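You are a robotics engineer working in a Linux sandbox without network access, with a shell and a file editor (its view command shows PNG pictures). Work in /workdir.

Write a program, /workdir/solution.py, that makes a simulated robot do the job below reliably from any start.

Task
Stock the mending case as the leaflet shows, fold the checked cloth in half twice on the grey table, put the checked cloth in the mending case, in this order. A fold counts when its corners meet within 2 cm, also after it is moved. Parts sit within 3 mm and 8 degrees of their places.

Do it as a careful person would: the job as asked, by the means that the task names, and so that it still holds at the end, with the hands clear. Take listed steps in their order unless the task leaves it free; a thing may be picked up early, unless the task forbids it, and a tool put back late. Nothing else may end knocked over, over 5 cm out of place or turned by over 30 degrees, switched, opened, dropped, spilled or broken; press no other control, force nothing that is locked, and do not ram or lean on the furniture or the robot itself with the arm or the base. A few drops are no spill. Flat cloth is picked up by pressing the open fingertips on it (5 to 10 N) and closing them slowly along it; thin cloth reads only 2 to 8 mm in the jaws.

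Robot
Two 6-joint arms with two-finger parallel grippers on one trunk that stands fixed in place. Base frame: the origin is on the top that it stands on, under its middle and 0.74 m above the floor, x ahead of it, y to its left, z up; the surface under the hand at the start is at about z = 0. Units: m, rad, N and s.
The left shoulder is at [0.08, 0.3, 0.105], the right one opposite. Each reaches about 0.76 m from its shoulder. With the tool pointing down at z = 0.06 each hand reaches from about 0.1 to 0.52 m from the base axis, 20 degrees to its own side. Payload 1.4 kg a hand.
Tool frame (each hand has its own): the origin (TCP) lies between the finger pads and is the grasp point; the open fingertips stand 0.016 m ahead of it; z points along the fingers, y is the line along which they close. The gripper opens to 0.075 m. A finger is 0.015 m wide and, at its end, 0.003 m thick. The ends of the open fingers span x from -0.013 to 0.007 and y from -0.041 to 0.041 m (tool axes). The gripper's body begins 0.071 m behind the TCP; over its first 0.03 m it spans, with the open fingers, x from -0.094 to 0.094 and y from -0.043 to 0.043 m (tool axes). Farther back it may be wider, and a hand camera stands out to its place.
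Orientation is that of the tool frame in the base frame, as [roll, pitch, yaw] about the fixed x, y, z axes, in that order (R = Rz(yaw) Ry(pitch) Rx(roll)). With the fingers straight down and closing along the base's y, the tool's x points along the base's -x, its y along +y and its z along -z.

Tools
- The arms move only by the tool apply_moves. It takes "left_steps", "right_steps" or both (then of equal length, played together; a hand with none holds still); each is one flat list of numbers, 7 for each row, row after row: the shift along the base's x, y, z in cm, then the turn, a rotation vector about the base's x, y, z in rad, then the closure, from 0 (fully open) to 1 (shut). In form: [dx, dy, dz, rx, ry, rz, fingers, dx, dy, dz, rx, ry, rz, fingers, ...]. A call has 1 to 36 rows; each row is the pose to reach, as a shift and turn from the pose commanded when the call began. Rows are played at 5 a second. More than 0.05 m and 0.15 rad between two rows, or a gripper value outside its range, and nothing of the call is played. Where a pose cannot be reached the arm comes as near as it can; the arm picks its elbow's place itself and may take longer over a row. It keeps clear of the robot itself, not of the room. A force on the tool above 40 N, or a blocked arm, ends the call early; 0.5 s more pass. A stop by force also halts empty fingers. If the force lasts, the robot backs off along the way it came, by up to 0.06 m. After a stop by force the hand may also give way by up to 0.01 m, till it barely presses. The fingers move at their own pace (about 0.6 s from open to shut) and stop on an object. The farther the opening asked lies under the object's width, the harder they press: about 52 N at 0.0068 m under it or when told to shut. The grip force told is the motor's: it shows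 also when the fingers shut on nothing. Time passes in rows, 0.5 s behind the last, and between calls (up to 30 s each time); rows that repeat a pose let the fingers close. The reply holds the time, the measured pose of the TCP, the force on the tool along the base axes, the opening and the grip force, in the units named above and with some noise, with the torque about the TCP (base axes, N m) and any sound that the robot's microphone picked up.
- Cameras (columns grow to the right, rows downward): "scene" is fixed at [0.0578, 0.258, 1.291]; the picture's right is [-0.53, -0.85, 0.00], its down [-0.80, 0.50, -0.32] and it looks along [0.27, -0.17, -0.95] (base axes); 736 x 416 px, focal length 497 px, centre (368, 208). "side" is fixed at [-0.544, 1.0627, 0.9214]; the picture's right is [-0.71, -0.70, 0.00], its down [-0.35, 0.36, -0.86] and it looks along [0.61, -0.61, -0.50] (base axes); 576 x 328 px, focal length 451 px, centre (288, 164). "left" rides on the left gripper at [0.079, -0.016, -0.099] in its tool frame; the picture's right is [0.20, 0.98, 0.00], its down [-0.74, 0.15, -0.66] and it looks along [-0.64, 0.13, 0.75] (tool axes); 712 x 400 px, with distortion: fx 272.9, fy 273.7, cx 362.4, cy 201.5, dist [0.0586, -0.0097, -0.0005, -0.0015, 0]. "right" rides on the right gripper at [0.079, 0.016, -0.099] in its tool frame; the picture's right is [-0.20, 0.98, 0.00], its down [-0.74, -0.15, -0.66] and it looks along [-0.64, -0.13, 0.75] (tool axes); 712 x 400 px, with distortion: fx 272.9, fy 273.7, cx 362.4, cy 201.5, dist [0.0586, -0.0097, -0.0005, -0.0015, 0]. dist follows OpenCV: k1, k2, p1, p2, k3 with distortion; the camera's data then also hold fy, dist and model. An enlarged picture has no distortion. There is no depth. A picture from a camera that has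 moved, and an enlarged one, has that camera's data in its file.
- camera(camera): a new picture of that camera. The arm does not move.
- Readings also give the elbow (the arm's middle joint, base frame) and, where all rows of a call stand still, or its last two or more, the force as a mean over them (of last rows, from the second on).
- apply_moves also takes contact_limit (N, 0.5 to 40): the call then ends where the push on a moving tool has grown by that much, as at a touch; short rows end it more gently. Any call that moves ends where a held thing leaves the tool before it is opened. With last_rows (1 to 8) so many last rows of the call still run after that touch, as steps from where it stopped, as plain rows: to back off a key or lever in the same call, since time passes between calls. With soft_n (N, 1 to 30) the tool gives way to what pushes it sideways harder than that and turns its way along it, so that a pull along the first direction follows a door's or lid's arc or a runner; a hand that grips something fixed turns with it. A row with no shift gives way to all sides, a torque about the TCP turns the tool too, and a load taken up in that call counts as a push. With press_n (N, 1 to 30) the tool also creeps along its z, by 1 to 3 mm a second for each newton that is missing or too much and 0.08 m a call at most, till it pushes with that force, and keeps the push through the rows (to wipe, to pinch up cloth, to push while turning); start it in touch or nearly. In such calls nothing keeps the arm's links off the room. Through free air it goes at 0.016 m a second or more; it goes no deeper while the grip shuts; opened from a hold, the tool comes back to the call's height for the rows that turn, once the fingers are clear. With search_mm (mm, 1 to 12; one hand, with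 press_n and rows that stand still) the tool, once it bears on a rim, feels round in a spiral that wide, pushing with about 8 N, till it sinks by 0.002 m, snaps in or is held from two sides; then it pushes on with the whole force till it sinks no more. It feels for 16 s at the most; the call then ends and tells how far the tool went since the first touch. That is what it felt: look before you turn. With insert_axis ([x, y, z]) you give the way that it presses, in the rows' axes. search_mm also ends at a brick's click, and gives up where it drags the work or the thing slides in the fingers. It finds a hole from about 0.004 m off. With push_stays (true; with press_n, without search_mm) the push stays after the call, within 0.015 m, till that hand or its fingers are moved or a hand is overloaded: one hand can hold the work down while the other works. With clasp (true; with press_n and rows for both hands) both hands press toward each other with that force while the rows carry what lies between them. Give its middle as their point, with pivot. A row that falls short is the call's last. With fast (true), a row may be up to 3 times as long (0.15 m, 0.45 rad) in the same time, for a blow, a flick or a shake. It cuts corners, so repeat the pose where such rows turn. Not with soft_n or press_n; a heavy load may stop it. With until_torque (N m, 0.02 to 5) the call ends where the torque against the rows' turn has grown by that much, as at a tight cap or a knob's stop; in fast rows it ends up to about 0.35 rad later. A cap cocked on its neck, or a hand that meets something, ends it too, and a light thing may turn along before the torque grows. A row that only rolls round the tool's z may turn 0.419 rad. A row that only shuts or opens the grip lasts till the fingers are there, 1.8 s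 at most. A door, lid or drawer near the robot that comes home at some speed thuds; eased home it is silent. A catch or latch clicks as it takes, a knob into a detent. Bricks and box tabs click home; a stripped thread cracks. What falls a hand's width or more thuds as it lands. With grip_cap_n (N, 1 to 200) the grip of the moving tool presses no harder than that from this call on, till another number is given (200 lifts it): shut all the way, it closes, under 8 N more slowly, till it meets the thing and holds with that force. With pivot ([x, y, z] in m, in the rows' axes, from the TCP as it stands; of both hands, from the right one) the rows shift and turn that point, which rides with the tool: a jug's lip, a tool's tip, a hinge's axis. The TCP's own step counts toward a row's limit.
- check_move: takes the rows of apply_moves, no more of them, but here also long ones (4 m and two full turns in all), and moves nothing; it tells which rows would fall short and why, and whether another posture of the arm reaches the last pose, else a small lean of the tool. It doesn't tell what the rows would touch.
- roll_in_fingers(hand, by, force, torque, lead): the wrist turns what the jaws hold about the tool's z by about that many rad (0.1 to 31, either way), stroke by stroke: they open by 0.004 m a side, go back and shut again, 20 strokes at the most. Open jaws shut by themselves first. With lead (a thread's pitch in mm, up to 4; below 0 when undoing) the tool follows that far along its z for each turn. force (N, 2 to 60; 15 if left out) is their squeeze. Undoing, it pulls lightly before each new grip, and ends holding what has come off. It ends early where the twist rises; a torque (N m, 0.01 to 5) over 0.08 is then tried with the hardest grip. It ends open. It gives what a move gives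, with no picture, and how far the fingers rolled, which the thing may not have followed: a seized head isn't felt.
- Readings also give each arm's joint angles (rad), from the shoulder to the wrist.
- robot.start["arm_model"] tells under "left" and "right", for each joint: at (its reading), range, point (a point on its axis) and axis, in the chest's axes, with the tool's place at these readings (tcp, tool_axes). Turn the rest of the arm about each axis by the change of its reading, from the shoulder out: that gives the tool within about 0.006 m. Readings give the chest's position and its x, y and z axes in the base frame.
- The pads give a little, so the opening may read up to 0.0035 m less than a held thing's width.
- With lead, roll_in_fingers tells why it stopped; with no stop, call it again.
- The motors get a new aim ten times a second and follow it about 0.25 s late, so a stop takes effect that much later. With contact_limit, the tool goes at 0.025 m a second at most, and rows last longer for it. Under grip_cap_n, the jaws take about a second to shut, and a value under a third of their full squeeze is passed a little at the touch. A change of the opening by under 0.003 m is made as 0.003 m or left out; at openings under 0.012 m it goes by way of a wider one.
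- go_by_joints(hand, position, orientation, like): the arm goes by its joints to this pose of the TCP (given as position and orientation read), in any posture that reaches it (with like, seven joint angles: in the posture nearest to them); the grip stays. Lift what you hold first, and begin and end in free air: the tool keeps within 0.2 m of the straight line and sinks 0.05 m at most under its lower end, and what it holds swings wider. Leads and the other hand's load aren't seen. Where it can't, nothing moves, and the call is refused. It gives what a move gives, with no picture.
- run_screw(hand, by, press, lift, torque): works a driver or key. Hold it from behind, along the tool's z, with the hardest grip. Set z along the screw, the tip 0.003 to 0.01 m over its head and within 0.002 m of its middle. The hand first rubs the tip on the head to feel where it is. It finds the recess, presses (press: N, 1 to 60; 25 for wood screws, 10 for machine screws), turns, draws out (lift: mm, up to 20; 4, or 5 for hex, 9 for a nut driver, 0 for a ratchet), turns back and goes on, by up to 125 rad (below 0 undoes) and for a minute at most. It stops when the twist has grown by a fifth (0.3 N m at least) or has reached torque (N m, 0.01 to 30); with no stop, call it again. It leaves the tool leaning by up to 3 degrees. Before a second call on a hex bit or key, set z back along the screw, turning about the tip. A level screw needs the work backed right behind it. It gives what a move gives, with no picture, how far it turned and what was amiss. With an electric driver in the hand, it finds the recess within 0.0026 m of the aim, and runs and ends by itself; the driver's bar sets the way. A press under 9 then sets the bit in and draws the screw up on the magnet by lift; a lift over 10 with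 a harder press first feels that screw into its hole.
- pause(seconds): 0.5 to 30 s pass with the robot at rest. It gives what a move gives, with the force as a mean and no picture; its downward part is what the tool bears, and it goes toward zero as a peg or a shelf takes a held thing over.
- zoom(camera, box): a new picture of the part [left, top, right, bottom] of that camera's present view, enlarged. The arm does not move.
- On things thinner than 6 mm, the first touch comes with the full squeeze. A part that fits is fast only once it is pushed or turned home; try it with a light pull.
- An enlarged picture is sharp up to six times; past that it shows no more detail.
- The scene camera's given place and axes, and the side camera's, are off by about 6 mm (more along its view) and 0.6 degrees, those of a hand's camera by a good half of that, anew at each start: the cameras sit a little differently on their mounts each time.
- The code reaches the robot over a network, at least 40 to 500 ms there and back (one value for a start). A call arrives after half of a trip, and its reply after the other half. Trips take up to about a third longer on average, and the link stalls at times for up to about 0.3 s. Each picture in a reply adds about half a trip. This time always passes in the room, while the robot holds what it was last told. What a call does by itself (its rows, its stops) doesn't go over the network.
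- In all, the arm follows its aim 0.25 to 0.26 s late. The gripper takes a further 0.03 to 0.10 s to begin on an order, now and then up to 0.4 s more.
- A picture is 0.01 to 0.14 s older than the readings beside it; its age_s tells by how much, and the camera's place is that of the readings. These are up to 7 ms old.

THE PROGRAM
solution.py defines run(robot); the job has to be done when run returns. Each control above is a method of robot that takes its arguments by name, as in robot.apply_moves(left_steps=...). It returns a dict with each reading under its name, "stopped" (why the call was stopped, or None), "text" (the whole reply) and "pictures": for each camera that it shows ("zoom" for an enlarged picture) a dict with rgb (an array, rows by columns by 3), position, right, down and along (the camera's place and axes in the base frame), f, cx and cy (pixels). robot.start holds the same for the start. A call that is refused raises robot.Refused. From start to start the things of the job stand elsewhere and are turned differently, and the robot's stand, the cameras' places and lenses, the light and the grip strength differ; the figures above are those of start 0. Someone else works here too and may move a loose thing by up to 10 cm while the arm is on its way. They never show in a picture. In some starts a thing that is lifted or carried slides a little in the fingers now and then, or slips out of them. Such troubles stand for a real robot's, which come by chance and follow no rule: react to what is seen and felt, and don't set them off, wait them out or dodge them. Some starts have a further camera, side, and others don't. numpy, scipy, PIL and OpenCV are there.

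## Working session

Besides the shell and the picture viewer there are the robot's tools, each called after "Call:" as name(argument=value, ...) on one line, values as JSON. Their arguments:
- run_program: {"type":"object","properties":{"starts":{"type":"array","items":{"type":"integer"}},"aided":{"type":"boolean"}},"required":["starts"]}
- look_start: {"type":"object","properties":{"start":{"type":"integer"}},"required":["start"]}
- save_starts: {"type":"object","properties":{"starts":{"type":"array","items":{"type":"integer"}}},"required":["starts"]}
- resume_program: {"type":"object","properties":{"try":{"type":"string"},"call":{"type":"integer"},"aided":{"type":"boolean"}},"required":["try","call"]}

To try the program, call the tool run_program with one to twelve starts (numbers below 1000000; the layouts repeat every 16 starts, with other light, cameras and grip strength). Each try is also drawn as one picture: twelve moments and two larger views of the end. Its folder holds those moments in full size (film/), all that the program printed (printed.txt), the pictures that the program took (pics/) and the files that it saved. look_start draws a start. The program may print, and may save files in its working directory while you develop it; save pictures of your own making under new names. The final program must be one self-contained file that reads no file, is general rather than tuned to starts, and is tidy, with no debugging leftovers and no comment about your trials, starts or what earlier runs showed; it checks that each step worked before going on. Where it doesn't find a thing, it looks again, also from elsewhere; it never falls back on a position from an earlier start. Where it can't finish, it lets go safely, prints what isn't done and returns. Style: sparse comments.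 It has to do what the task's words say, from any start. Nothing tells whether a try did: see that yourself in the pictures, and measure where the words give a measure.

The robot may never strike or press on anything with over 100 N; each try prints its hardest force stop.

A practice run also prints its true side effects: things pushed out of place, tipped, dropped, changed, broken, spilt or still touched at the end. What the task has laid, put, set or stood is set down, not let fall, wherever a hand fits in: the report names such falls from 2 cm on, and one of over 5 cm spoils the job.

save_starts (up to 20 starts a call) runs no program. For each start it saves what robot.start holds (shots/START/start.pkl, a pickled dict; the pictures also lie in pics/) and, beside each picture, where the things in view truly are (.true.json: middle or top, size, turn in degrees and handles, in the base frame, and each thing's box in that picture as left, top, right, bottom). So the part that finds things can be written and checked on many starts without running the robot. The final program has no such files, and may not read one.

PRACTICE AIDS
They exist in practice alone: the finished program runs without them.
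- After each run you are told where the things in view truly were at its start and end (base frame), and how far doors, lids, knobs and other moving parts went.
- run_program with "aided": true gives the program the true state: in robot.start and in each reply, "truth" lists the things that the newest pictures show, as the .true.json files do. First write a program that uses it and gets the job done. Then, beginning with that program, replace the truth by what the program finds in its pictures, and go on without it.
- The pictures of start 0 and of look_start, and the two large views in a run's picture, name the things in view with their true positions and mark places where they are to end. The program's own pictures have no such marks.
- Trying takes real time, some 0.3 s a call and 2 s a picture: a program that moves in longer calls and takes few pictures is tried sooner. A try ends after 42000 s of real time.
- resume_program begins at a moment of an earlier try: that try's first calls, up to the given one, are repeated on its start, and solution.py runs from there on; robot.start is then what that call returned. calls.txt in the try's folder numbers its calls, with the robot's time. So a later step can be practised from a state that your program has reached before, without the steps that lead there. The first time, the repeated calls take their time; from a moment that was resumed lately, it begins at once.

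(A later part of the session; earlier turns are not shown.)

```bash
cd /workdir && cat > t89.py <<'E'
from devlib import *
name=sys.argv[1]; ims=[]
for run in sys.argv[2:]:
    V=[m for m in runviews(run) if m['who'][-1]=='check_hold' and m['held'][0]==name]
    first=None
    for m in [V[0],V[1],V[2],V[3]]:
        v=load(m); T=m['tool']
        if first is None: first=fit_part(v,Part(*m['held']).moved(T),3e-5,.001).moved(inverse(T))
        p=first.moved(T); pts,tan,sh=p.outline(v.eye); found,pix,ac=v.edges(pts[sh],tan[sh],.0008,p.shape.edge[sh,6:])
        uv=v.project(pts[sh]); c=uv.mean(0); k=380/(v.scale(p.middle)*max(p.shape.radius*2.5,p.shape.height*.95))
        M=np.array([[k,0,200-k*c[0]],[0,k,200-k*c[1]]]); im=cv2.warpAffine(np.clip(bgr(v)*1.5,0,255).astype(np.uint8),M,(400,400))
        ok=np.zeros(len(uv),bool); ok[found]=abs(((uv[found]-pix)*ac).sum(1))<1.4
        f=lambda q:q*k+M[:,2]
        dots(im,f(uv[ok]),(0,255,0),1); dots(im,f(uv[~ok&v.shows(uv)]),(0,0,255),1); dots(im,f(pix[~ok[found]]),(255,255,0),1)
        cv2.putText(im,f"{run[-3:]} {m['n']}",(5,18),0,.5,(0,255,255),1); ims.append(im)
cv2.imwrite('v/a.png',np.vstack([np.hstack(ims[i:i+4]) for i in range(0,len(ims),4)]))
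E
python3 t89.py "tape measure" 163_start309 163_start312
```

```text
(no output)
```

View /workdir/v/a.png

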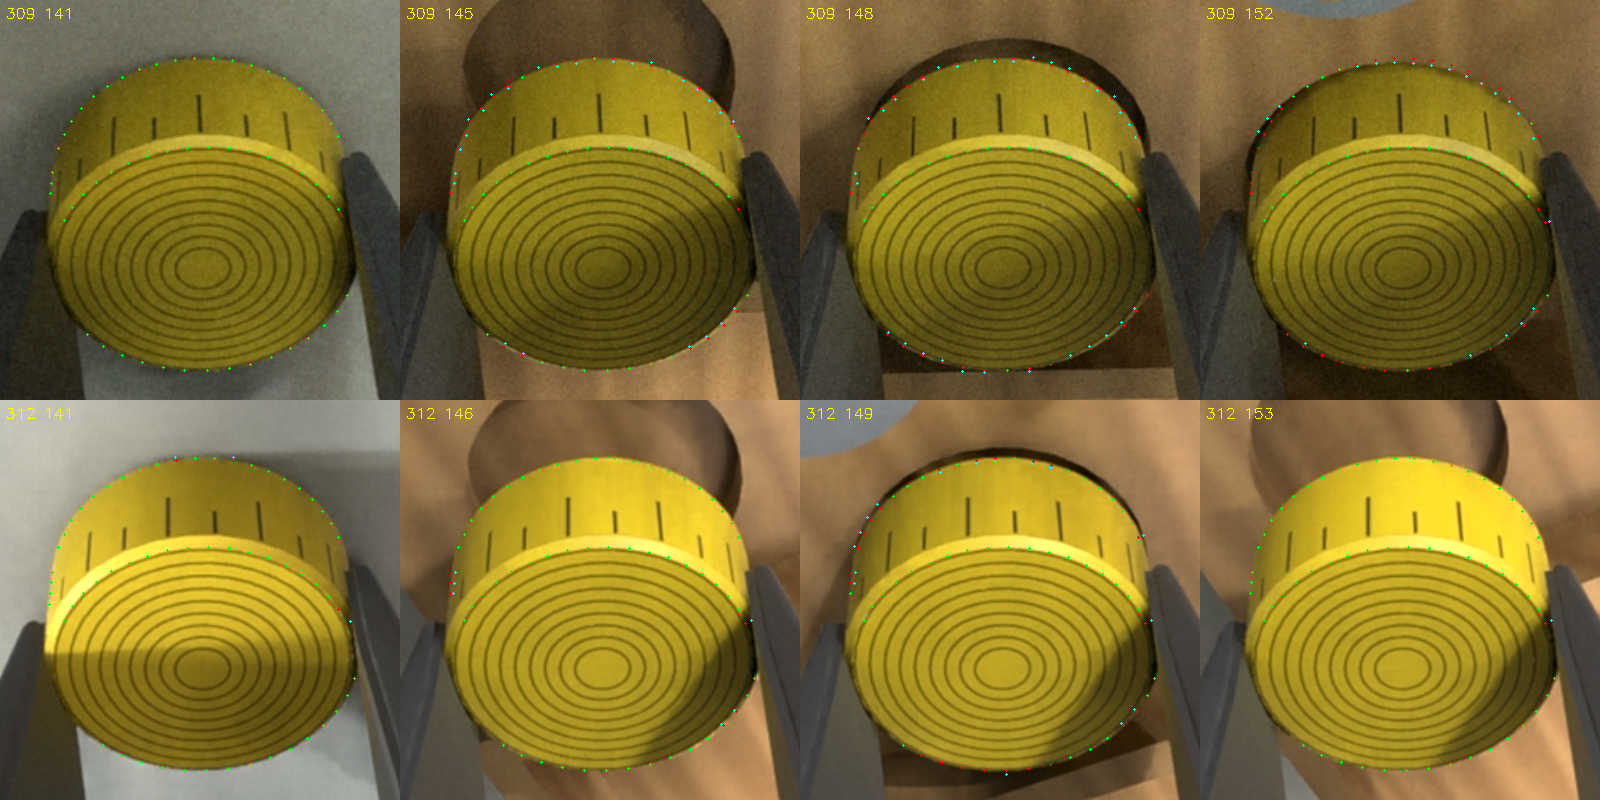

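```bash
cd /workdir && rm -rf old/src_v12 && cp -r src old/src_v12 && cat > t90.py <<'E'
from devlib import *
name='tape measure'
for run in ['163_start309','163_start312','163_start315','142_start35']:
    m=[m for m in runviews(run) if m['who'][-1]=='check_hold' and m['held'][0]==name][0]
    v=load(m); T=m['tool']; p=fit_part(v,Part(*m['held']).moved(T),3e-5,.001)
    rs=np.arange(1,17.5,.05)/1e3
    for kind in (NEAR,FAR):
        rows=grid(rs,[.016],span(.88,.08),[kind],[0],[0]); pts=p.shape.lay_out(rows,p.foot[None],p.axis[None],v.eye)[0][0]
        I=lookup(v.soft,v.project(pts)).mean(1).reshape(len(rs),-1).mean(1); d=np.gradient(I)
        print(run,kind,[round(float(rs[i]*1e3),2) for i in range(2,len(rs)-2) if d[i]==d[max(i-10,0):i+10].max() and d[i]>.5])
E
python3 t90.py; grep -n "fit_part" src/*.py
```

```text
163_start309 0 [3.25, 4.95, 6.6, 8.3, 10.0, 11.7, 13.4, 15.05, 16.75]
163_start309 1 [3.5, 5.25, 6.9, 8.6, 10.35, 12.0, 13.7, 15.5]
163_start312 0 [3.15, 4.85, 6.55, 8.25, 9.95, 11.7, 13.35, 15.05, 16.75]
163_start312 1 [3.6, 5.3, 7.0, 8.7, 10.4, 12.15, 13.85, 15.5]
163_start315 0 [3.15, 4.9, 6.55, 8.3, 10.0, 11.7, 13.4, 15.05, 16.8]
163_start315 1 [3.55, 5.25, 7.0, 8.7, 10.35, 12.05, 13.8, 15.5]
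142_start35 0 [3.1, 4.85, 6.55, 8.25, 9.95, 11.7, 13.4, 15.1, 16.8]
142_start35 1 [3.6, 5.35, 7.0, 8.75, 10.45, 12.15, 13.85, 15.65]
src/4_parts.py:216:def fit_part(view, part, depth_doubt, tilt_doubt, reach=.002):
src/6_stock.py:173:        fitted = fit_part(view, guess, .003, .002) if guess.merit > .2 else guess
src/6_stock.py:218:        fitted = fit_part(view, held.moved(arm.tool), 3e-5, .001)
src/6_stock.py:226:            slid = max((fit_part(view, each, .0003, .02) for each in (fitted, guess)), key=lambda part: part.merit)
src/6_stock.py:318:        seen = fit_part(view, Part(part.name, seat), .0001, .02)
```

```bash
cd /workdir && cat > e.py <<'E'
from ed import *
sub('4_parts.py',"""     (17.75, .9, NEAR, ALWAYS, OFF_YELLOW), (17.5, .3, FAR, FOOT_SEEN, 0)],""",
"""     (17.75, .9, NEAR, ALWAYS, OFF_YELLOW), (17.5, .3, FAR, FOOT_SEEN, 0),
     *((groove, 16.25, kind, TOP_SEEN, 1) for groove in (3.37, 8.48) for kind in (NEAR, FAR))],""")
sub('4_parts.py','''def fit_part(view, part, depth_doubt, tilt_doubt, reach=.002):
    """The part fitted to its edges, with the share of them that fit as its merit."""
    ray = unit(part.middle - view.eye)
''','''def fit_part(view, part, depth_doubt, tilt_doubt, sliding=False):
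    """The part fitted to its edges, with the share of them that fit as its merit. A sliding part moves up or down."""
    depth = unit((part.middle - view.eye) * [1, 1, .1 if sliding else 1])
''')
sub('4_parts.py',"for reach in (reach, .0015","for reach in (.002, .0015")
sub('4_parts.py',"change[:3] @ ray / depth_doubt","change[:3] @ depth / depth_doubt")
sub('4_parts.py','''def distinct(parts):''','''def fit_slid(view, part, hinge, play):
    """A held part that may have slid up or down, turned about the hinge, and moved sideways by the play."""
    rough, fits = view.reduced(1500 / view.scale(part.middle)), []
    for tilts in np.split(span(.65, .05), 9):
        aside, tilt, rise = grid(span(play, .002), tilts, span(.016 + play, .0006)).T[..., None]
        axes = rot(tilt * hinge) @ part.axis
        feet = part.middle + aside * np.cross(hinge, Z) + rise * Z - axes * part.shape.height / 2
        fits.append(fit_part(view, best_guess(rough, part.name, feet, axes), 5e-5 + play / 6, .04, True))
    return max(fits, key=lambda fit: fit.merit)


def fit_held(view, part, hinge, carried):
    """A held part, as little moved as the view allows."""
    fitted = fit_part(view, part, 3e-5, .001, carried)
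    for play, enough, gain in ((0, .8, .08), (.012, .5 if carried else .65, .18)):
        if fitted.merit < enough:
            slid = fit_slid(view, part, hinge, play)
            if slid.merit > fitted.merit + gain:
                fitted = slid
    return fitted


def distinct(parts):''')
between('6_stock.py',"    def check_hold(self):","        dev('held', fitted",'''    def check_hold(self, carried=True):
        """Measure how the part sits in the fingers."""
        arm, held = self.arm, self.arm.held.moved(self.arm.tool)
        if not self.holding():
            raise Trouble('it slipped out of the fingers')
        view = arm.look(around(held, .008))
        fitted = fit_held(view, arm.held.moved(arm.tool), arm.tool[:3, 1], carried)
''')
sub('6_stock.py',"norm(fitted.foot - held.moved(arm.tool).foot)","norm(fitted.foot - held.foot)")
sub('6_stock.py',"""        self.check_hold()
        arm.glide(arm.raised(arm.goal, .022""","""        self.check_hold(carried=False)
        arm.glide(arm.raised(arm.goal, .022""")
E
python3 e.py; grep -n -A14 "def check_hold" src/6_stock.py; grep -n -A3 "^def span" src/1_geometry.py
cat > t91.py <<'E'
from devlib import *
names=sys.argv[1].split(',')
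for run in sys.argv[2:]:
  VV=runviews(run)
  for name in names:
    V=[m for m in VV if m['who'][-1]=='check_hold' and m['held'][0].startswith(name)]; out=[]; t=time.time()
    for m in V:
        if 'file' not in m: continue
        v=load(m); T=m['tool']; first='pick' in m['who']
        if first: held=Part(*m['held'])
        p=fit_held(v,held.moved(T),T[:3,1],not first).moved(inverse(T)); d=(p.middle-held.middle)*1e3; dt=p.axis[0]-held.axis[0]
        out.append('|'*first+f'{p.merit:.2f}'[1:]+(f'({d[0]:.1f},{d[2]:.1f},{dt:.2f})' if norm(d)>.4 or abs(dt)>.02 else '')); held=p
    print(run[-3:],name,*out,f'{(time.time()-t)/len(V):.1f}s',flush=True)
E
python3 t91.py tape 136_start17 136_start22 136_start24 136_start26 142_start32 142_start33 > /tmp/a.txt & python3 t91.py tape 142_start34 142_start40 142_start42 163_start309 163_start310 163_start312; wait; cat /tmp/a.txt
```

```text
212:    def check_hold(self, carried=True):
213-        """Measure how the part sits in the fingers."""
214-        arm, held = self.arm, self.arm.held.moved(self.arm.tool)
215-        if not self.holding():
216-            raise Trouble('it slipped out of the fingers')
217-        view = arm.look(around(held, .008))
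218-        fitted = fit_held(view, arm.held.moved(arm.tool), arm.tool[:3, 1], carried)
219-        dev('held', fitted.moved(inverse(arm.tool)), level=1 if norm(fitted.foot - held.foot) > .0004 else 2)  #D
220-        if fitted.merit < .3:
221-            raise Trouble('it is not seen in the fingers')
222-        arm.held = fitted.moved(inverse(arm.tool))
223-
224-    def see_case(self, last):
225-        """The case's frame as the arm has it in its present posture."""
226-        arm = self.arm
91:def span(reach, step):
92-    return np.arange(-round(reach / step), round(reach / step) + 1) * step
93-
94-
t34 tape |.97(-0.2,-0.1,-0.00) .86 .79 .70 .68 .72 0.5s
t40 tape |.95(-0.0,0.1,0.00) .82 .68 .72 .75 .74 .63 .61 0.6s
t42 tape |.97(0.4,0.2,0.00) .93 .65 .71 .59 .56 .93 .96 |.96 .91 .80 .61 .61 0.4s
309 tape |.99 .71 .72 .68 .63 .62 0.7s
310 tape |.36(0.2,0.6,0.30) .36(-1.2,-6.3,-0.04) .57(-5.1,20.5,-0.45) |.97(0.0,-0.7,-0.06) .91 .69 .81 .78 .64 .63 1.1s
312 tape |.97(0.7,0.4,-0.00) .91 .77 .97 .97 |.89(0.1,-0.3,-0.04) .96 .85 .84 .83 .64 .67 0.3s
t17 tape |.78 .80 .83 .76 .62 .59 0.7s
t22 tape |.93(-0.1,0.0,0.00) .98 .97 |.98(-0.4,-0.2,-0.00) .94 .69 .67 .64 0.4s
t24 tape |.94 .99 .97 |.96 .98 .97 |.89 .93 .85 .90 .62 .62 0.2s
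t26 tape |.97 .97 .95 |.94 .83 .73 .64 .61 0.3s
t32 tape |.97(-0.4,-0.3,-0.00) .94 .82 .79 .63 .66 0.4s
t33 tape |.82(-0.2,-0.1,0.00) .80 .77 .62 .64 0.5s
```

```bash
cd /workdir && (python3 t91.py pin,thim,need,oran 136_start17 136_start19 136_start20 136_start22 136_start27  > /tmp/a.txt & python3 t91.py pin,thim,need,pink 142_start33 142_start35 142_start38 142_start40 142_start41; wait; cat /tmp/a.txt)
```

```text
t33 pin |.98(-0.2,-0.1,-0.00) .00 .95 .79 .74 |.93 .89(0.6,3.2,-0.00) .90 .96 .92 .97 .97 .97 0.2s
t33 thim |.94(-0.2,-0.0,-0.00) .00 .00 .97 .97 0.1s
t33 need |.84(-0.3,-0.2,-0.00) .65 .69 .57 .61(0.1,0.1,-0.01) 0.7s
t33 pink |.93 .89(0.6,3.2,-0.00) .90 .96 .92 .97 .97 .97 0.1s
t35 pin |.79 .76 .78 .76 .43 .47 |.99 .90 .91 .94 .94 0.7s
t35 thim |.94 .94 .88 .88 .91 0.1s
t35 need |.77 .75 .84(0.9,1.3,-0.12) .76 .76(-0.3,-0.4,0.04) .58 .39 0.9s
t35 pink |.99 .90 .91 .94 .94 0.1s
t38 pin |.00(0.2,0.3,0.00) .97 .95 .95 .77 .84 |.93(0.0,0.2,0.00) .89 .92 .94 .95 0.1s
t38 thim |.88(-2.4,6.6,-0.01) .91 .94 .75(-0.2,-0.1,0.39) .55(0.3,-0.7,-0.00) .62(0.3,-0.4,-0.00) .62 0.5s
t38 need |.77(-0.1,0.1,0.00) .73 .69 .77 .71 .56 0.7s
t38 pink |.93(0.0,0.2,0.00) .89 .92 .94 .95 0.1s
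t40 pin |.97(0.3,0.3,0.00) .00 .98 .77 .75 |.97 .97 .99 .97 .99 0.2s
t40 thim |.91(-0.1,0.0,-0.00) .89 .91 .77(-0.1,-0.6,0.00) .83 .97(-0.1,0.9,-0.03) 0.3s
t40 need |.80 .75 .69 .73(0.2,-0.5,0.01) .61(1.3,11.0,0.57) 0.6s
t40 pink |.97 .97 .99 .97 .99 0.1s
t41 pin |.00(0.2,0.1,-0.00) .91 .96 .70 .62(-0.1,0.0,0.00) |.96(0.1,0.0,0.00) .88 .82 .90 .88 0.2s
t41 thim |.93 .94(0.2,1.1,-0.00) .90 .90 .90 0.1s
t41 need |.67(0.2,0.1,-0.00) .63 .67 .61 .48(2.0,10.3,0.66) 1.0s
t41 pink |.96(0.1,0.0,0.00) .88 .82 .90 .88 0.0s
t17 pin |.95(-0.3,-0.2,0.00) .97 .95 .90 .71 .71 |.95(-0.3,-0.2,0.00) .90 .93 .93 .97 0.2s
t17 thim |.94 .00 .94 .97 .00 0.1s
t17 need |.86(-0.3,-0.2,-0.00) .77(0.4,1.3,0.00) .73 .61 .52 0.7s
t17 oran |.91 .93(0.6,5.9,-0.00) .96 .96 .94 .99 .99 .96 0.1s
t19 pin |.67(-0.1,-0.1,0.00) .63 .58 .51(-1.4,-2.7,0.18) .55(1.2,2.3,-0.16) |.91(-1.0,-0.7,-0.00) .92 .92 .91 .95 0.4s
t19 thim |.83(0.0,0.1,-0.00) .86 .80 .88(-0.2,0.0,0.04) .91 0.2s
t19 need |.67(0.4,0.3,0.00) .75 .71(0.6,0.9,-0.08) .58 .67(-0.5,-0.7,0.07) .46(-0.8,-1.2,0.10) 1.0s
t19 oran |.86(0.0,0.1,-0.00) .88 .89 .94 .95 0.1s
t20 pin |.97(0.4,0.3,0.00) .97 .95 .78 .75 |.93 .89 .91 .91 .91 0.2s
t20 thim |.85(0.1,0.3,0.02) .85 .82 .76 .78 0.5s
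t20 need |.73 .73 .79 .59(-0.2,-0.9,0.05) .79(-1.5,-13.1,0.64) 0.8s
t20 oran |.95 .91 .93 .95 .98 0.1s
t22 pin |.98(-0.0,0.1,0.00) .98 .98 .72 .72 |.93(-0.4,-0.1,-0.00) .91 .94 .95 .95 0.2s
t22 thim |.68(0.0,0.2,-0.00) .00(-3.5,7.2,-0.02) .87 .83 .76(-0.0,0.4,0.00) .87(-1.3,1.2,0.04) .64 0.5s
t22 need |.82(0.2,0.3,-0.00) .77 .69 .61 .54 0.6s
t22 oran |.94(-0.1,0.0,-0.00) .97 .97 .96 .93 .97 0.0s
t27 pin |.97 .00 .98 .95 .75 .74 |.91 .85 .89 .88 .93 .97 0.2s
t27 thim |.00(0.3,0.2,-0.00) .91(0.4,2.0,-0.00) .91 .85 .82 0.1s
t27 need |.73 .73 .69 .69 .63 .57 0.8s
t27 oran |.95 .83 .88 .95 .97 0.1s
```

```bash
cd /workdir && for r in 136_start22 142_start38; do grep -E "sighted thimble|held thimble|in case thimble|SEATED thimble" runs/$r/log.txt | tr -s ' ' | sed 's/\[ /[/g; s/drift.*//' | cut -c1-170; done; grep -E "sighted pin pot|held pin pot|in case pin pot" runs/136_start19/log.txt | tr -s ' ' | sed 's/\[ /[/g; s/drift.*//' | cut -c1-170
python3 - <<'E'
import glob,re,numpy as np,collections
S=collections.defaultdict(list)
for d in sorted(glob.glob('runs/136_*')+glob.glob('runs/142_*')+glob.glob('runs/163_*')):
    last={}
    for l in open(d+'/log.txt'):
        if 'sighted' in l:
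            m=re.findall(r'([a-z][a-z ]+)\[(.*?)\]\[(.*?)\]([\d.]+)',l)[-1]; last[m[0]]=(float(m[1].split()[2]),float(m[3]))
    for k,v in last.items(): S[k].append(v)
for k,v in S.items(): v=np.array(v); print(k,np.percentile(v[:,0],[0,10,50,90,100]).round(1),np.percentile(v[:,1],[0,10,50]).round(2))
E
```

```text
187 269s sighted thimble[121.3 -247.2 0. ][0. 0. 1.]0.62 thimble[123.3 -248.7 0. ][0. 0. 1.]0.57 thimble[123.8 -248.7 -4.4][-0. 0. 1.]0.69
197 284s sighted thimble[123.8 -248.7 -4.4][0. 0. 1.]0.62 thimble[125.3 -249.2 -4.4][0. 0. 1.]0.57 thimble[124.5 -249.3 -4.4][-0. 0. 1.]0.62
200 287s sighted thimble[124.5 -249.3 -4.4][0. 0. 1.]0.62 thimble[124.5 -248.8 -4.4][0. 0. 1.]0.67 thimble[124.7 -248.8 -4. ][-0. 0. 1.]0.62
209 298s sighted thimble[124.7 -248.8 -4. ][0. 0. 1.]0.62 thimble[124.7 -249.3 -4. ][0. 0. 1.]0.57 thimble[124.2 -249. -4.5][-0. 0. 1.]0.67
219 310s sighted thimble[124.2 -249. -4.5][0. 0. 1.]0.62 thimble[125.2 -249. -4.5][0. 0. 1.]0.58 thimble[124.4 -248.8 -4.7][-0. 0. 1.]0.69
229 323s sighted thimble[124.4 -248.8 -4.7][0. 0. 1.]0.62 thimble[124.9 -250.3 -4.7][0. 0. 1.]0.67 thimble[123.7 -249.3 5.1][-0. -0. 1.]0.64
232 327s sighted thimble[123.7 -249.3 5.1][0. 0. 1.]0.62 thimble[123.7 -247.8 5.1][0. 0. 1.]0.58 thimble[122.2 -247.7 8.2][0. 0. 1.]0.62
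234 330s sighted thimble[122.2 -247.7 8.2][0. 0. 1.]0.62 thimble[122.7 -248.7 8.2][0. 0. 1.]0.52 thimble[122.4 -248. 7.7][0. -0. 1.]0.69
236 333s sighted thimble[122.4 -248. 7.7][0. 0. 1.]0.62 thimble[122.9 -248.5 7.7][0. 0. 1.]0.53 thimble[122.4 -248. 7.9][0. -0. 1.]0.71
239 337s held thimble[-6.8 1.1 26.2][0.39 0. -0.92]0.68
244 348s not as held thimble[-6.2 1.2 26.7][0.39 0. -0.92]0.59
244 348s held thimble[-6.3 1.3 26.8][0.39 0.02 -0.92]0.79
245 348s in case thimble[46.3 89.2 48.1][-0.02 -0.03 1. ]0.79 off [4.3 -0.8 25.1] 
247 352s held thimble[-6.2 1.3 26.8][0.39 0.02 -0.92]0.83
248 352s in case thimble[43.6 91.3 29.7][-0. 0. 1.]0.83 off [1.6 1.3 6.7] 
251 358s held thimble[-5.8 1.5 27.2][0.39 0.02 -0.92]0.83
252 358s in case thimble[42.3 89.6 18.6][-0.01 -0.01 1. ]0.83 off [0.3 -0.4 -4.4] 
254 361s not as held thimble[-6.5 1.4 26.7][0.39 0.02 -0.92]0.48
254 361s held thimble[-6.6 1.3 26.7][0.42 0.03 -0.91]0.75
255 361s in case thimble[43. 89.6 18.4][-0.01 -0.02 1. ]0.75 off [1. -0.4 -4.6] 
257 364s held thimble[-6.9 1.3 26.5][0.42 0.03 -0.91]0.64
258 364s in case thimble[43.1 89.4 18.4][-0.03 -0.01 1. ]0.64 off [1.1 -0.6 -4.6] 
260 367s not as held thimble[-7.2 1.4 26.3][0.42 0.03 -0.91]0.54
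260 367s held thimble[-7.3 1.2 26.4][0.45 0.03 -0.89]0.67
261 367s in case thimble[43.1 89.6 18.3][-0.02 -0.03 1. ]0.67 off [1.1 -0.4 -4.7] 
266 374s SEATED thimble[294.9 -55.4 11. ][0. 0.01 1. ]0.93 [-0.4797 0.3116 0.0341]
176 223s sighted thimble[125.9 -242.8 0. ][0. 0. 1.]0.56 thimble[128.4 -242.8 0. ][0. 0. 1.]0.69 thimble[128.5 -242.9 3. ][-0. -0. 1.]0.62
179 228s sighted thimble[128.5 -242.9 3. ][-0. -0. 1.]0.56 thimble[127. -242.4 3. ][-0. -0. 1.]0.46 thimble[125.7 -241.6 5.6][-0. -0. 1.]0.69
181 231s sighted thimble[125.7 -241.6 5.6][-0. -0. 1.]0.56 thimble[124.7 -241.6 5.6][-0. -0. 1.]0.47 thimble[125.7 -241.3 0.9][-0. 0. 1.]0.93
183 234s sighted thimble[125.7 -241.3 0.9][-0. 0. 1.]0.56 thimble[127.2 -241.3 0.9][-0. 0. 1.]0.52 thimble[125.6 -241.3 5.1][-0. 0. 1.]0.74
187 241s held thimble[-5.9 1.6 27.5][0.3 0. -0.96]0.73
192 250s held thimble[-5.3 1.8 27.9][0.3 0. -0.96]0.77
193 250s in case thimble[47.6 91.1 40.2][-0.01 0. 1. ]0.77 off [5.6 1.1 17.2] 
195 253s held thimble[-5.3 1.8 27.9][0.3 0. -0.96]0.73
196 253s in case thimble[40.9 90.4 26.3][0.01 0. 1. ]0.73 off [-1.1 0.4 3.3] 
199 259s not as held thimble[-5.4 1.8 27.9][0.3 0. -0.96]0.57
199 259s held thimble[-4.2 1.8 28.3][0.23 0.01 -0.97]0.74
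200 259s in case thimble[42.3 88.9 16.9][-0.05 0.04 1. ]0.74 off [0.3 -1.1 -6.1] 
202 262s held thimble[-5.5 1.9 27.4][0.23 0.01 -0.97]0.63
203 262s in case thimble[43.3 89.1 16.1][-0.07 0.04 1. ]0.63 off [1.3 -0.9 -6.9] 
205 266s held thimble[-5.7 1.8 27.3][0.23 0.01 -0.97]0.63
206 266s in case thimble[43.4 89.3 16.3][-0.08 0.04 1. ]0.63 off [1.4 -0.7 -6.7] 
208 269s not as held thimble[-5.8 2. 27.2][0.23 0.01 -0.97]0.52
208 269s held thimble[-6. 2. 27.3][0.27 -0.01 -0.96]0.72
209 269s in case thimble[43.4 89.3 16.2][-0.05 0.03 1. ]0.72 off [1.4 -0.7 -6.8] 
215 275s SEATED thimble[300.3 -50.6 11.1][-0. 0.01 1. ]0.98 [-0.2012 0.4163 0.1069]
95 168s sighted pin pot[602.7 -445.9 0. ][0. 0. 1.]0.78 pin pot[603.2 -444.9 0. ][0. 0. 1.]0.80 pin pot[604.2 -445.6 -1.2][0. -0. 1.]0.83
98 175s sighted pin pot[604.2 -445.6 -1.2][0. 0. 1.]0.78 pin pot[605.2 -444.6 -1.2][0. 0. 1.]0.76 pin pot[604.1 -444.5 -0.5][-0. 0. 1.]0.68
100 179s sighted pin pot[604.1 -444.5 -0.5][0. 0. 1.]0.78 pin pot[604.6 -443.5 -0.5][0. 0. 1.]0.71 pin pot[604.5 -443.5 -0.4][-0. 0. 1.]0.67
102 183s sighted pin pot[604.5 -443.5 -0.4][0. 0. 1.]0.78 pin pot[604. -444. -0.4][0. 0. 1.]0.81 pin pot[604.4 -444.5 -0.6][-0. 0. 1.]0.77
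106 192s held pin pot[6.2 0.4 22.6][-0.48 0. -0.88]0.67
110 199s held pin pot[6.2 0.4 22.6][-0.48 0. -0.88]0.63
111 199s in case pin pot[41.2 -14.3 27.7][0.01 -0.01 1. ]0.63 off [0.2 1.7 16.7] 
113 204s not as held pin pot[6.2 0.4 22.6][-0.48 0. -0.88]0.58
113 204s held pin pot[6.5 0.5 21.7][-0.47 0. -0.88]0.77
114 204s in case pin pot[40.8 -15.2 15. ][-0.01 0.01 1. ]0.77 off [-0.2 0.8 4. ] 
117 212s not as held pin pot[6.4 0.6 21.7][-0.47 0. -0.88]0.49
117 212s held pin pot[6.4 0.6 21.7][-0.47 0. -0.88]0.49
118 212s in case pin pot[40.7 -16.3 5.5][-0.01 0.01 1. ]0.49 off [-0.3 -0.3 -5.5] 
120 216s not as held pin pot[6.4 0.6 21.7][-0.47 0. -0.88]0.58
120 216s held pin pot[6.4 0.6 21.7][-0.47 0. -0.88]0.58
121 216s in case pin pot[41. -16.4 5.5][-0.01 0.01 1. ]0.58 off [0. -0.4 -5.5] 
pin pot [-2.1 -1.  -0.4  0.3  0.3] [0.63 0.7  0.86]
tape measure [-1.8 -0.9  0.2  1.6  2. ] [0.63 0.71 0.87]
thimble [-2.7 -0.7  0.2  1.2  7.9] [0.71 0.78 0.93]
needle tube [-2.5 -2.2 -1.5 -0.5  0.3] [0.67 0.71 0.79]
teal [-1.  -0.7  0.   0.6  0.8] [0.82 0.86 0.91]
orange [-1.1 -0.9  0.1  0.5  1.4] [0.83 0.87 0.91]
pink [-1.3 -0.8 -0.3  0.2  0.6] [0.85 0.87 0.91]
grey [-1.5 -1.2 -0.1  0.6  0.9] [0.73 0.83 0.89]
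brown [-0.8 -0.3  0.6  1.1  1.9] [0.78 0.84 0.88]
```

```bash
cd /workdir && cat > e.py <<'E'
from ed import *
between('4_parts.py','def fit_slid(','def distinct(','''def slid_fits(view, part, hinge, play):
    """Fits of a held part that has slid up or down, turned about the hinge, and moved sideways within the play."""
    rough = view.reduced(1500 / view.scale(part.middle))
    for tilts in np.split(span(.65, .05), 9):
        aside, tilt, rise = grid(span(play, .002), tilts, span(.016 + play, .0006)).T[..., None]
        axes = rot(tilt * hinge) @ part.axis
        feet = part.middle + aside * np.cross(hinge, Z) + rise * Z - axes * part.shape.height / 2
        guess = best_guess(rough, part.name, feet, axes)
        if guess.merit > .15:
            yield fit_part(view, guess, 5e-5 + play / 6, .04, True)


def fit_held(view, part, hinge, carried):
    """A held part, as little moved as the view allows."""
    def credit(fit):
        return fit.merit - (fit is not unmoved) * (.1 + .4 * norm(fit.axis - part.axis) + 10 * norm(flat(fit.middle - part.middle)))

    fitted = unmoved = fit_part(view, part, 3e-5, .001, carried)
    for play, enough in ((0, .75), (.012, .5 if carried else .75)):
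        if fitted.merit < enough:
            fitted = max([fitted, *slid_fits(view, part, hinge, play)], key=credit)
    return fitted


''')
between('6_stock.py','    def sight(self','        dev(\'sighted','''    def sight(self, part, level, reach):
        """Find the part anew with the hand camera and return its shift; it is struck off if it has gone."""
        view = self.arm.look(around(part, reach + .006))
        guess = fitted = refound(view, part, level, reach)
''')
sub('6_stock.py',"        guess = fitted = refound","        fitted = refound")
sub('6_stock.py',"dev('sighted', part, guess, fitted)","dev('sighted', part, fitted)")
sub('6_stock.py',"""        grasp = self.approach(part)
""","""        grasp, level = self.approach(part), part.foot[2]
""")
sub('6_stock.py',"self.sight(part, .016)","self.sight(part, level, .016)")
sub('6_stock.py',"self.sight(part, .008)","self.sight(part, level, .008)")
sub('4_parts.py','def slid_fits(','''def refound(view, part, level, reach):
    """The part fitted within reach of where it was, with its foot near that level."""
    rough = view.reduced(2500 / view.scale(part.middle))
    guess = best_guess(rough, part.name, flat(part.foot) + grid(span(reach, .002), span(reach, .002), [level]), part.axis)
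    if part.upright:
        guess = best_guess(rough, part.name, guess.foot + grid(span(.003, .0005), span(.003, .0005), [0]), part.axis)
    else:
        guess = closed_in(rough, guess, .003)
    if guess.merit < .2:
        return guess
    fits = []
    for foot in (guess.foot, *ring(guess.foot, .002, 6)[0]):
        fits.append(fit_part(view, Part(part.name, foot, guess.axis), .001 if part.upright else .003, .002))
        if fits[-1].merit > .8:
            break
    return max(fits, key=lambda fit: fit.merit)


def slid_fits(''')
E
python3 e.py
cat > t92.py <<'E'
from devlib import *
# replay sightings
for run in sys.argv[2:]:
  VV=runviews(run); out=[]; last=None
  for m in VV:
    if m['who'][-1]!='sight' or 'file' not in m: continue
    v=load(m); c=v.size/2
    P=[Part(*p[:3]) for p in m['parts'] if p[3]]; p=min(P,key=lambda p:norm(v.project(p.middle)-c))
    if not any(p.name.startswith(n) for n in sys.argv[1].split(',')): continue
    f=refound(v,p,0,.01); out.append((p.name[:4]+' ')*(p.name!=last)+f'{f.foot[2]*1e3:.1f}/{f.merit:.2f}'); last=p.name
  print(run,*out)
E
python3 t92.py thim,need,"pin " 136_start22 142_start38 136_start19 142_start41 &
python3 t91.py "pin ",thim,need 136_start19 136_start20 142_start35 142_start38 142_start40 142_start41 > /tmp/a.txt; wait; cat /tmp/a.txt
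```

```text
136_start22 pin  -0.3/0.88 0.2/0.89 thim 0.3/0.93 0.4/0.95 0.1/0.98 0.5/0.93 0.5/0.88 -0.5/0.76 0.8/0.93 0.4/0.93 0.9/0.93 need -1.1/0.80 -1.1/0.82
142_start38 pin  -0.8/0.87 0.1/0.86 thim 1.1/0.90 0.7/0.90 0.3/0.93 0.2/0.90 need -1.7/0.82 -1.8/0.82
136_start19 pin  -1.1/0.82 -0.4/0.70 -0.2/0.70 -0.6/0.77 thim 1.6/0.67 0.8/0.88 2.1/0.69 0.6/0.86 0.6/0.95 need -2.4/0.91 -1.5/0.86
142_start41 pin  -1.3/0.72 -0.9/0.56 -1.5/0.88 -1.4/0.83 thim 0.7/0.83 0.1/0.88 0.1/0.90 need -1.5/0.97 -1.4/0.78 -1.5/0.74 -1.7/0.79
t19 pin  |.67(-0.1,-0.1,0.00) .63 .58 .51(-0.2,-0.4,0.02) .50 0.7s
t19 thim |.83(0.0,0.1,-0.00) .86 .80 .88(-0.2,0.0,0.04) .91 0.2s
t19 need |.67(0.4,0.3,0.00) .75 .63 .61 .65 .29 0.8s
t20 pin  |.97(0.4,0.3,0.00) .97 .95 .78 .75 0.1s
t20 thim |.85(0.1,0.3,0.02) .85 .82 .76 .78 0.2s
t20 need |.73 .73 .79 .48 .48 1.0s
t35 pin  |.79 .67 .67 .66 .43 .47 0.6s
t35 thim |.94 .94 .88 .88 .91 0.0s
t35 need |.77 .75 .71 .71 .65 .42 .42 0.7s
t38 pin  |.00(0.2,0.3,0.00) .97 .95 .95 .77 .84 0.0s
t38 thim |.88(-2.4,6.6,-0.01) .91 .94 .57 .97(0.0,0.9,0.00) .61 .58 0.1s
t38 need |.77(-0.1,0.1,0.00) .73 .69 .77 .71 .56 0.3s
t40 pin  |.97(0.3,0.3,0.00) .00 .98 .77 .75 0.0s
t40 thim |.91(-0.1,0.0,-0.00) .89 .91 .77(-0.1,-0.6,0.00) .83 .94(-0.1,0.9,-0.03) 0.1s
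t40 need |.80 .75 .69 .73 .46 0.4s
t41 pin  |.00(0.2,0.1,-0.00) .91 .96 .70 .62(-0.1,0.0,0.00) 0.2s
t41 thim |.93 .94(0.2,1.1,-0.00) .90 .90 .90 0.1s
t41 need |.67(0.2,0.1,-0.00) .63 .67 .61 .34 0.7s
```

```bash
cd /workdir && cat > e.py <<'E'
from ed import *
sub('2_vision.py',"        self.maps = {}\n","        self.maps, self.hidden_below = {}, -np.inf\n")
sub('4_parts.py',"""        points, tangents, shown = changed(change).outline(view.eye)
""","""        points, tangents, shown = changed(change).outline(view.eye)
        shown = shown & (points[:, 2] > min(view.hidden_below, np.median(points[:, 2]) - .001))
""")
sub('2_vision.py',"""'thimble': (.042, .09, .023, BOARD)})
""","""'thimble': (.042, .09, .023, BOARD)})
HIDDEN_BELOW = {name: top if bottom < BOARD else 0 for name, (_, _, top, bottom) in SEATS.items()}
""")
sub('6_stock.py',"""        view = arm.look(around(held, .008))
""","""        view = arm.look(around(held, .008))
        if carried:
            view.hidden_below = HIDDEN_BELOW[held.name]
""")
sub('6_stock.py',"""        view.frame = self.room.case @ inverse(case) @ view.frame
""","""        view.frame, view.hidden_below = self.room.case @ inverse(case) @ view.frame, HIDDEN_BELOW[part.name]
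""")
E
python3 e.py; sed -i "s/        if first: held=Part(\*m\['held'\])/        if first: held=Part(*m['held'])\n        else: v.hidden_below=HIDDEN_BELOW[held.name]/" t91.py
python3 t91.py "pin ",tape,need 136_start19 136_start20 142_start35 > /tmp/a.txt & python3 t91.py "pin ",tape,need  142_start42 142_start40 142_start41 ; wait; cat /tmp/a.txt; cat runs/1[346][263]_*/log.txt | grep SEATED | python3 -c "
import sys,re,collections,numpy as np
S=collections.defaultdict(list)
for l in sys.stdin:
    m=re.search(r'SEATED ([a-z ]+)\[.*?\]\[(.*?)\]([\d.]+) \[(.*?)\]',l); S[m[1]].append((float(m[3]),np.linalg.norm([float(x) for x in m[4].split()]),np.hypot(*[float(x) for x in m[2].split()][:2])))
for k,v in S.items(): v=np.array(v); print(k,len(v),np.percentile(v[:,0],[0,10,50]).round(2),np.percentile(v[:,1],[50,90,100]).round(1),v[:,2].max().round(2))
"
```

```text
t42 pin  |.97 .97 .95 .91 .89 .90 0.1s
t42 tape |.97(0.4,0.2,0.00) .93 .65 .71 .73 .74 .93 .96 |.96 .91 .80 .79 .79 0.3s
t42 need |.65(-0.5,-0.4,-0.00) .67 .69 .64 .64 .61 .55 .51 0.4s
t40 pin  |.97(0.3,0.3,0.00) .00 .98 .94 .97 0.0s
t40 tape |.95(-0.0,0.1,0.00) .82 .68 .72 .75 .74 .80 .78 0.3s
t40 need |.80 .75 .69 .63 .48 0.4s
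t41 pin  |.00(0.2,0.1,-0.00) .91 .96 .83 .82 0.0s
t41 tape |.96(0.1,-0.0,0.00) .94 .82 .84 .79 .82 0.1s
t41 need |.67(0.2,0.1,-0.00) .63 .67 .47(0.1,-0.0,-0.00) .32(-0.1,0.0,0.00) 1.0s
t19 pin  |.67(-0.1,-0.1,0.00) .63 .58 .58(-0.2,-0.4,0.02) .60 0.6s
t19 tape |.98(0.0,0.0,-0.00) .97 .85 .92 .93 0.1s
t19 need |.67(0.4,0.3,0.00) .75 .63 .55 .56 .43 0.8s
t20 pin  |.97(0.4,0.3,0.00) .97 .95 .93 .93 0.0s
t20 tape |.96 .94 .88 .97 .93 0.0s
t20 need |.73 .73 .79 .63(0.2,-0.4,0.01) .51 0.5s
t35 pin  |.79 .67 .67 .66 .56 .59 0.3s
t35 tape |.91 .95 .77 .92 .93 .96 0.1s
t35 need |.77 .75 .71 .64 .66 .49 .44 0.7s
pin pot 28 [0.58 0.67 0.76] [0.5 0.7 1. ] 0.02
tape measure 29 [0.41 0.45 0.59] [0.8 1.2 1.4] 0.07
thimble 29 [0.67 0.76 0.88] [0.5 0.9 1.3] 0.05
needle tube 29 [0.54 0.68 0.76] [0.7 0.9 1.6] 0.05
teal 29 [0.85 0.87 0.91] [0.4 0.6 0.7] 0.0
orange 29 [0.8  0.83 0.85] [0.5 0.6 0.7] 0.01
pink 29 [0.76 0.83 0.86] [0.5 0.7 0.8] 0.02
grey 29 [0.84 0.86 0.89] [0.4 0.6 0.7] 0.01
brown 29 [0.69 0.8  0.85] [0.4 0.6 0.7] 0.01
```

```bash
cd /workdir && sed -i 's/for m in \[V\[0\],V\[1\],V\[2\],V\[3\]\]/for m in [V[0],V[1],V[-2],V[-1]]/' t89.py && python3 t89.py "needle tube" 142_start41 142_start35
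```

```text
(no output)
```

View /workdir/v/a.png

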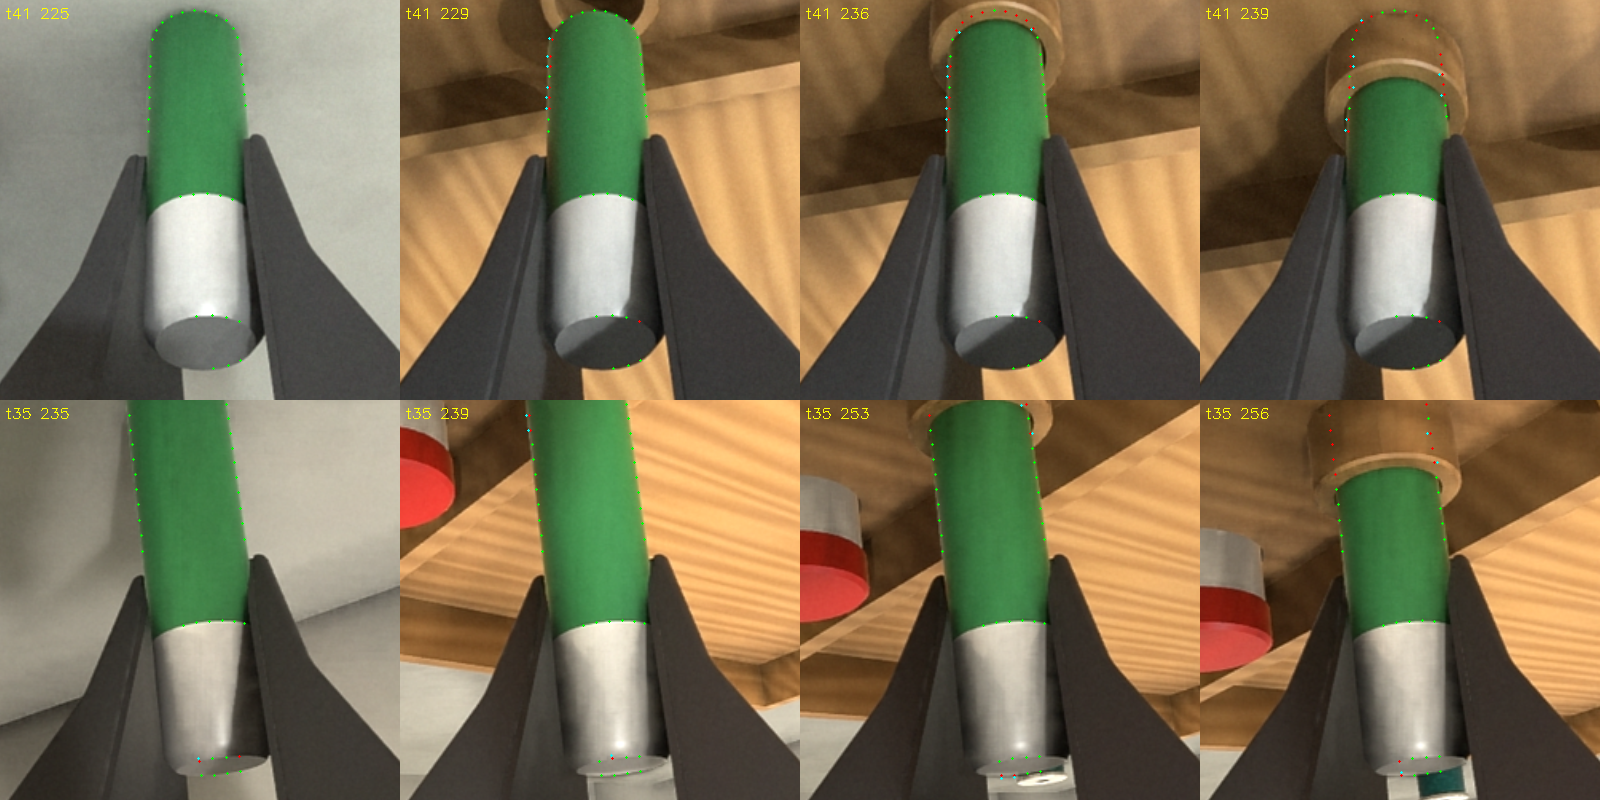

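```bash
cd /workdir && cat > e.py <<'E'
from ed import *
sub('4_parts.py',".6 * shown.sum())",".45 * shown.sum())")
sub('6_stock.py',"""        self.unseen[near] *= .2
""","""        self.unseen[near] = .1 * self.unseen[near] if within < np.inf else np.minimum(self.unseen[near], .28)
""")
sub('6_stock.py',"""            if part.merit > .38 and not any(old.distance(part.middle) < .006 or old.hides(part.middle[None], view.eye)
                                            for old in self.room.parts):
""","""            doubtful = part.name in THREADS or any(old.name == part.name for old in self.room.parts)
            if part.merit > .38 and not any(old.distance(part.middle) < .006 or doubtful and old.hides(part.middle[None], view.eye)
                                            for old in self.room.parts):
""")
sub('6_stock.py',"(apply(case, PARTS_MIDDLE), .45)","(apply(case, PARTS_MIDDLE), PARTS_SPREAD)")
sub('6_stock.py',"interest = self.unseen * np.exp(-(norm(self.spots - centre) / radius) ** 4)","interest = (self.unseen + .01) * np.exp(-norm((self.spots - centre) / radius) ** 4)")
sub('6_stock.py',"PARTS_MIDDLE = np.array([.1, -.18, 0])","PARTS_MIDDLE, PARTS_SPREAD = np.array([[.1, -.2, 0], [.46, .27, 1]])")
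sub('6_stock.py',"if self.searches % 3 == 0:","if self.searches % (3 if self.fallen else 5) == 0:")
sub('6_stock.py',"and self.searches < 5:","and self.searches < 8:")
sub('6_stock.py',"""        spots = self.room.grounded(part.foot + grid(span(.018, .003), span(.018, .003), [0]))
        found = self.detect(self.arm.look(around(part, .025)), spots)
""","""        view, nearby = self.arm.look(around(part, .025)), grid(span(.018, .003), span(.018, .003), [0])
        found = self.detect(view, self.room.grounded(part.middle + nearby))
        if found and not found[0].upright:
            found = distinct(found + self.detect(view, self.room.grounded(found[0].middle + nearby)))
""")
sub('6_stock.py',"""                       for each in (tools, backed(tools, .025), backed(tools, .05), shifted(tools, .04 * Z))], 0)
        strain = np.nan""","""                       for each in (tools, backed(tools, .025), backed(tools, .05), shifted(tools, .04 * Z))]
                      + [arm.clearance(tools, part.shape.width + closing, without=without) for closing in (0, spare / 2)], 0)
        strain = np.nan""")
sub('6_stock.py',"""        if fitted.merit < .3:
            raise Trouble('it is not seen""","""        if fitted.merit < .35:
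            raise Trouble('it is not seen""")
E
python3 e.py
cat > t93.py <<'E'
# simulate search coverage with hand views
from devlib import *
def dev_room(*a):pass
for run in sys.argv[1:]:
    st=state(run+'/state_pin.pkl'); arm=st.arm; case=st.room.case
    st.unseen[:]=.28; st.searches=1
    P=apply(case,grid(np.arange(-.23,.41,.04),np.arange(-.38,-.12,.04),[.02])); P=np.vstack([P,apply(case,grid([-.22,-.15,-.08,.34,.4],[-.1,-.05,0],[.02]))]); P=P[(body_distance(P)>.02)&st.room.on_table(P,.04)]
    seen=np.zeros(len(P),bool); out=[]
    def go(tools):
        t=tools[0]; c=lambda Q:arm.sees(t[None],Q)[0]&(norm(Q-place(t@arm.mount))<.5); st.unseen[c(st.spots)]*=.1; seen[c(P)]=True; out.append(round(float(seen.mean()),2))
    arm.go_to_any=go; arm.look=lambda *a:None; st.note=lambda *a:None
    for i in range(9): st.searches=1; st.search()
    print(run,out,apply(inverse(case),P[~seen]).round(2)[:4,:2].tolist())
E
python3 t93.py 163_start308 163_start310 163_start312
cat > t94.py <<'E'
from devlib import *
for run in sys.argv[1:]:
    st=state(run+'/state_pin.pkl'); st.room.parts=[]; out=[]
    for m in [m for m in runviews(run) if m['who'][-1]=='search' and m['camera']=='scene'][:2]:
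        import devlib; devlib.VERB=0; st.note(load(m))
    print(run,len(st.room.parts),*[f'{p.name[:5]}{p.merit:.2f}' for p in st.room.parts])
E
python3 t94.py 163_start308 163_start309 163_start310 163_start312 163_start315 142_start3{2,3,4,5,6,7,8,9}
```

```text
163_start308 [0.46, 0.63, 0.82, 0.96, 0.97, 0.98, 0.99, 0.99, 1.0] []
163_start310 [0.52, 0.75, 0.86, 0.9, 0.96, 1.0, 1.0, 1.0, 1.0] []
163_start312 [0.59, 0.77, 0.92, 1.0, 1.0, 1.0, 1.0, 1.0, 1.0] []
163_start308 8 grey0.75 brown0.71 brown0.66 grey0.64 thimb0.63 pin p0.60 tape 0.58 grey0.81
163_start309 9 teal0.81 grey0.80 pin p0.80 brown0.80 orang0.78 pink0.77 needl0.73 tape 0.58 thimb0.63
163_start310 8 teal0.87 pin p0.84 orang0.73 thimb0.71 pink0.58 grey0.83 needl0.82 tape 0.39
163_start312 9 brown0.80 brown0.72 grey0.64 tape 0.62 grey0.57 pin p0.50 needl0.43 thimb0.74 grey0.38
163_start315 9 grey0.78 grey0.70 thimb0.68 pin p0.68 grey0.67 needl0.45 grey0.43 pink0.67 tape 0.60
142_start32 8 grey0.72 pin p0.64 grey0.62 thimb0.55 brown0.80 grey0.75 brown0.68 tape 0.60
142_start33 9 brown0.76 pin p0.73 grey0.69 brown0.63 grey0.81 grey0.72 needl0.69 thimb0.66 tape 0.60
142_start34 9 brown0.81 brown0.79 brown0.78 grey0.71 thimb0.65 tape 0.61 pin p0.73 grey0.72 needl0.43
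142_start35 9 grey0.86 grey0.71 thimb0.58 tape 0.57 grey0.72 pin p0.72 brown0.72 brown0.61 needl0.57
142_start36 8 brown0.75 brown0.73 thimb0.63 grey0.63 grey0.61 pin p0.61 tape 0.59 grey0.73
142_start37 8 teal0.89 pink0.88 grey0.85 pin p0.83 needl0.56 tape 0.53 brown0.45 orang0.77
142_start38 9 brown0.79 teal0.75 pin p0.73 pink0.73 brown0.72 thimb0.72 needl0.66 grey0.58 thimb0.52
142_start39 9 brown0.83 brown0.80 grey0.77 tape 0.63 thimb0.57 pink0.78 pin p0.77 grey0.76 needl0.73
```

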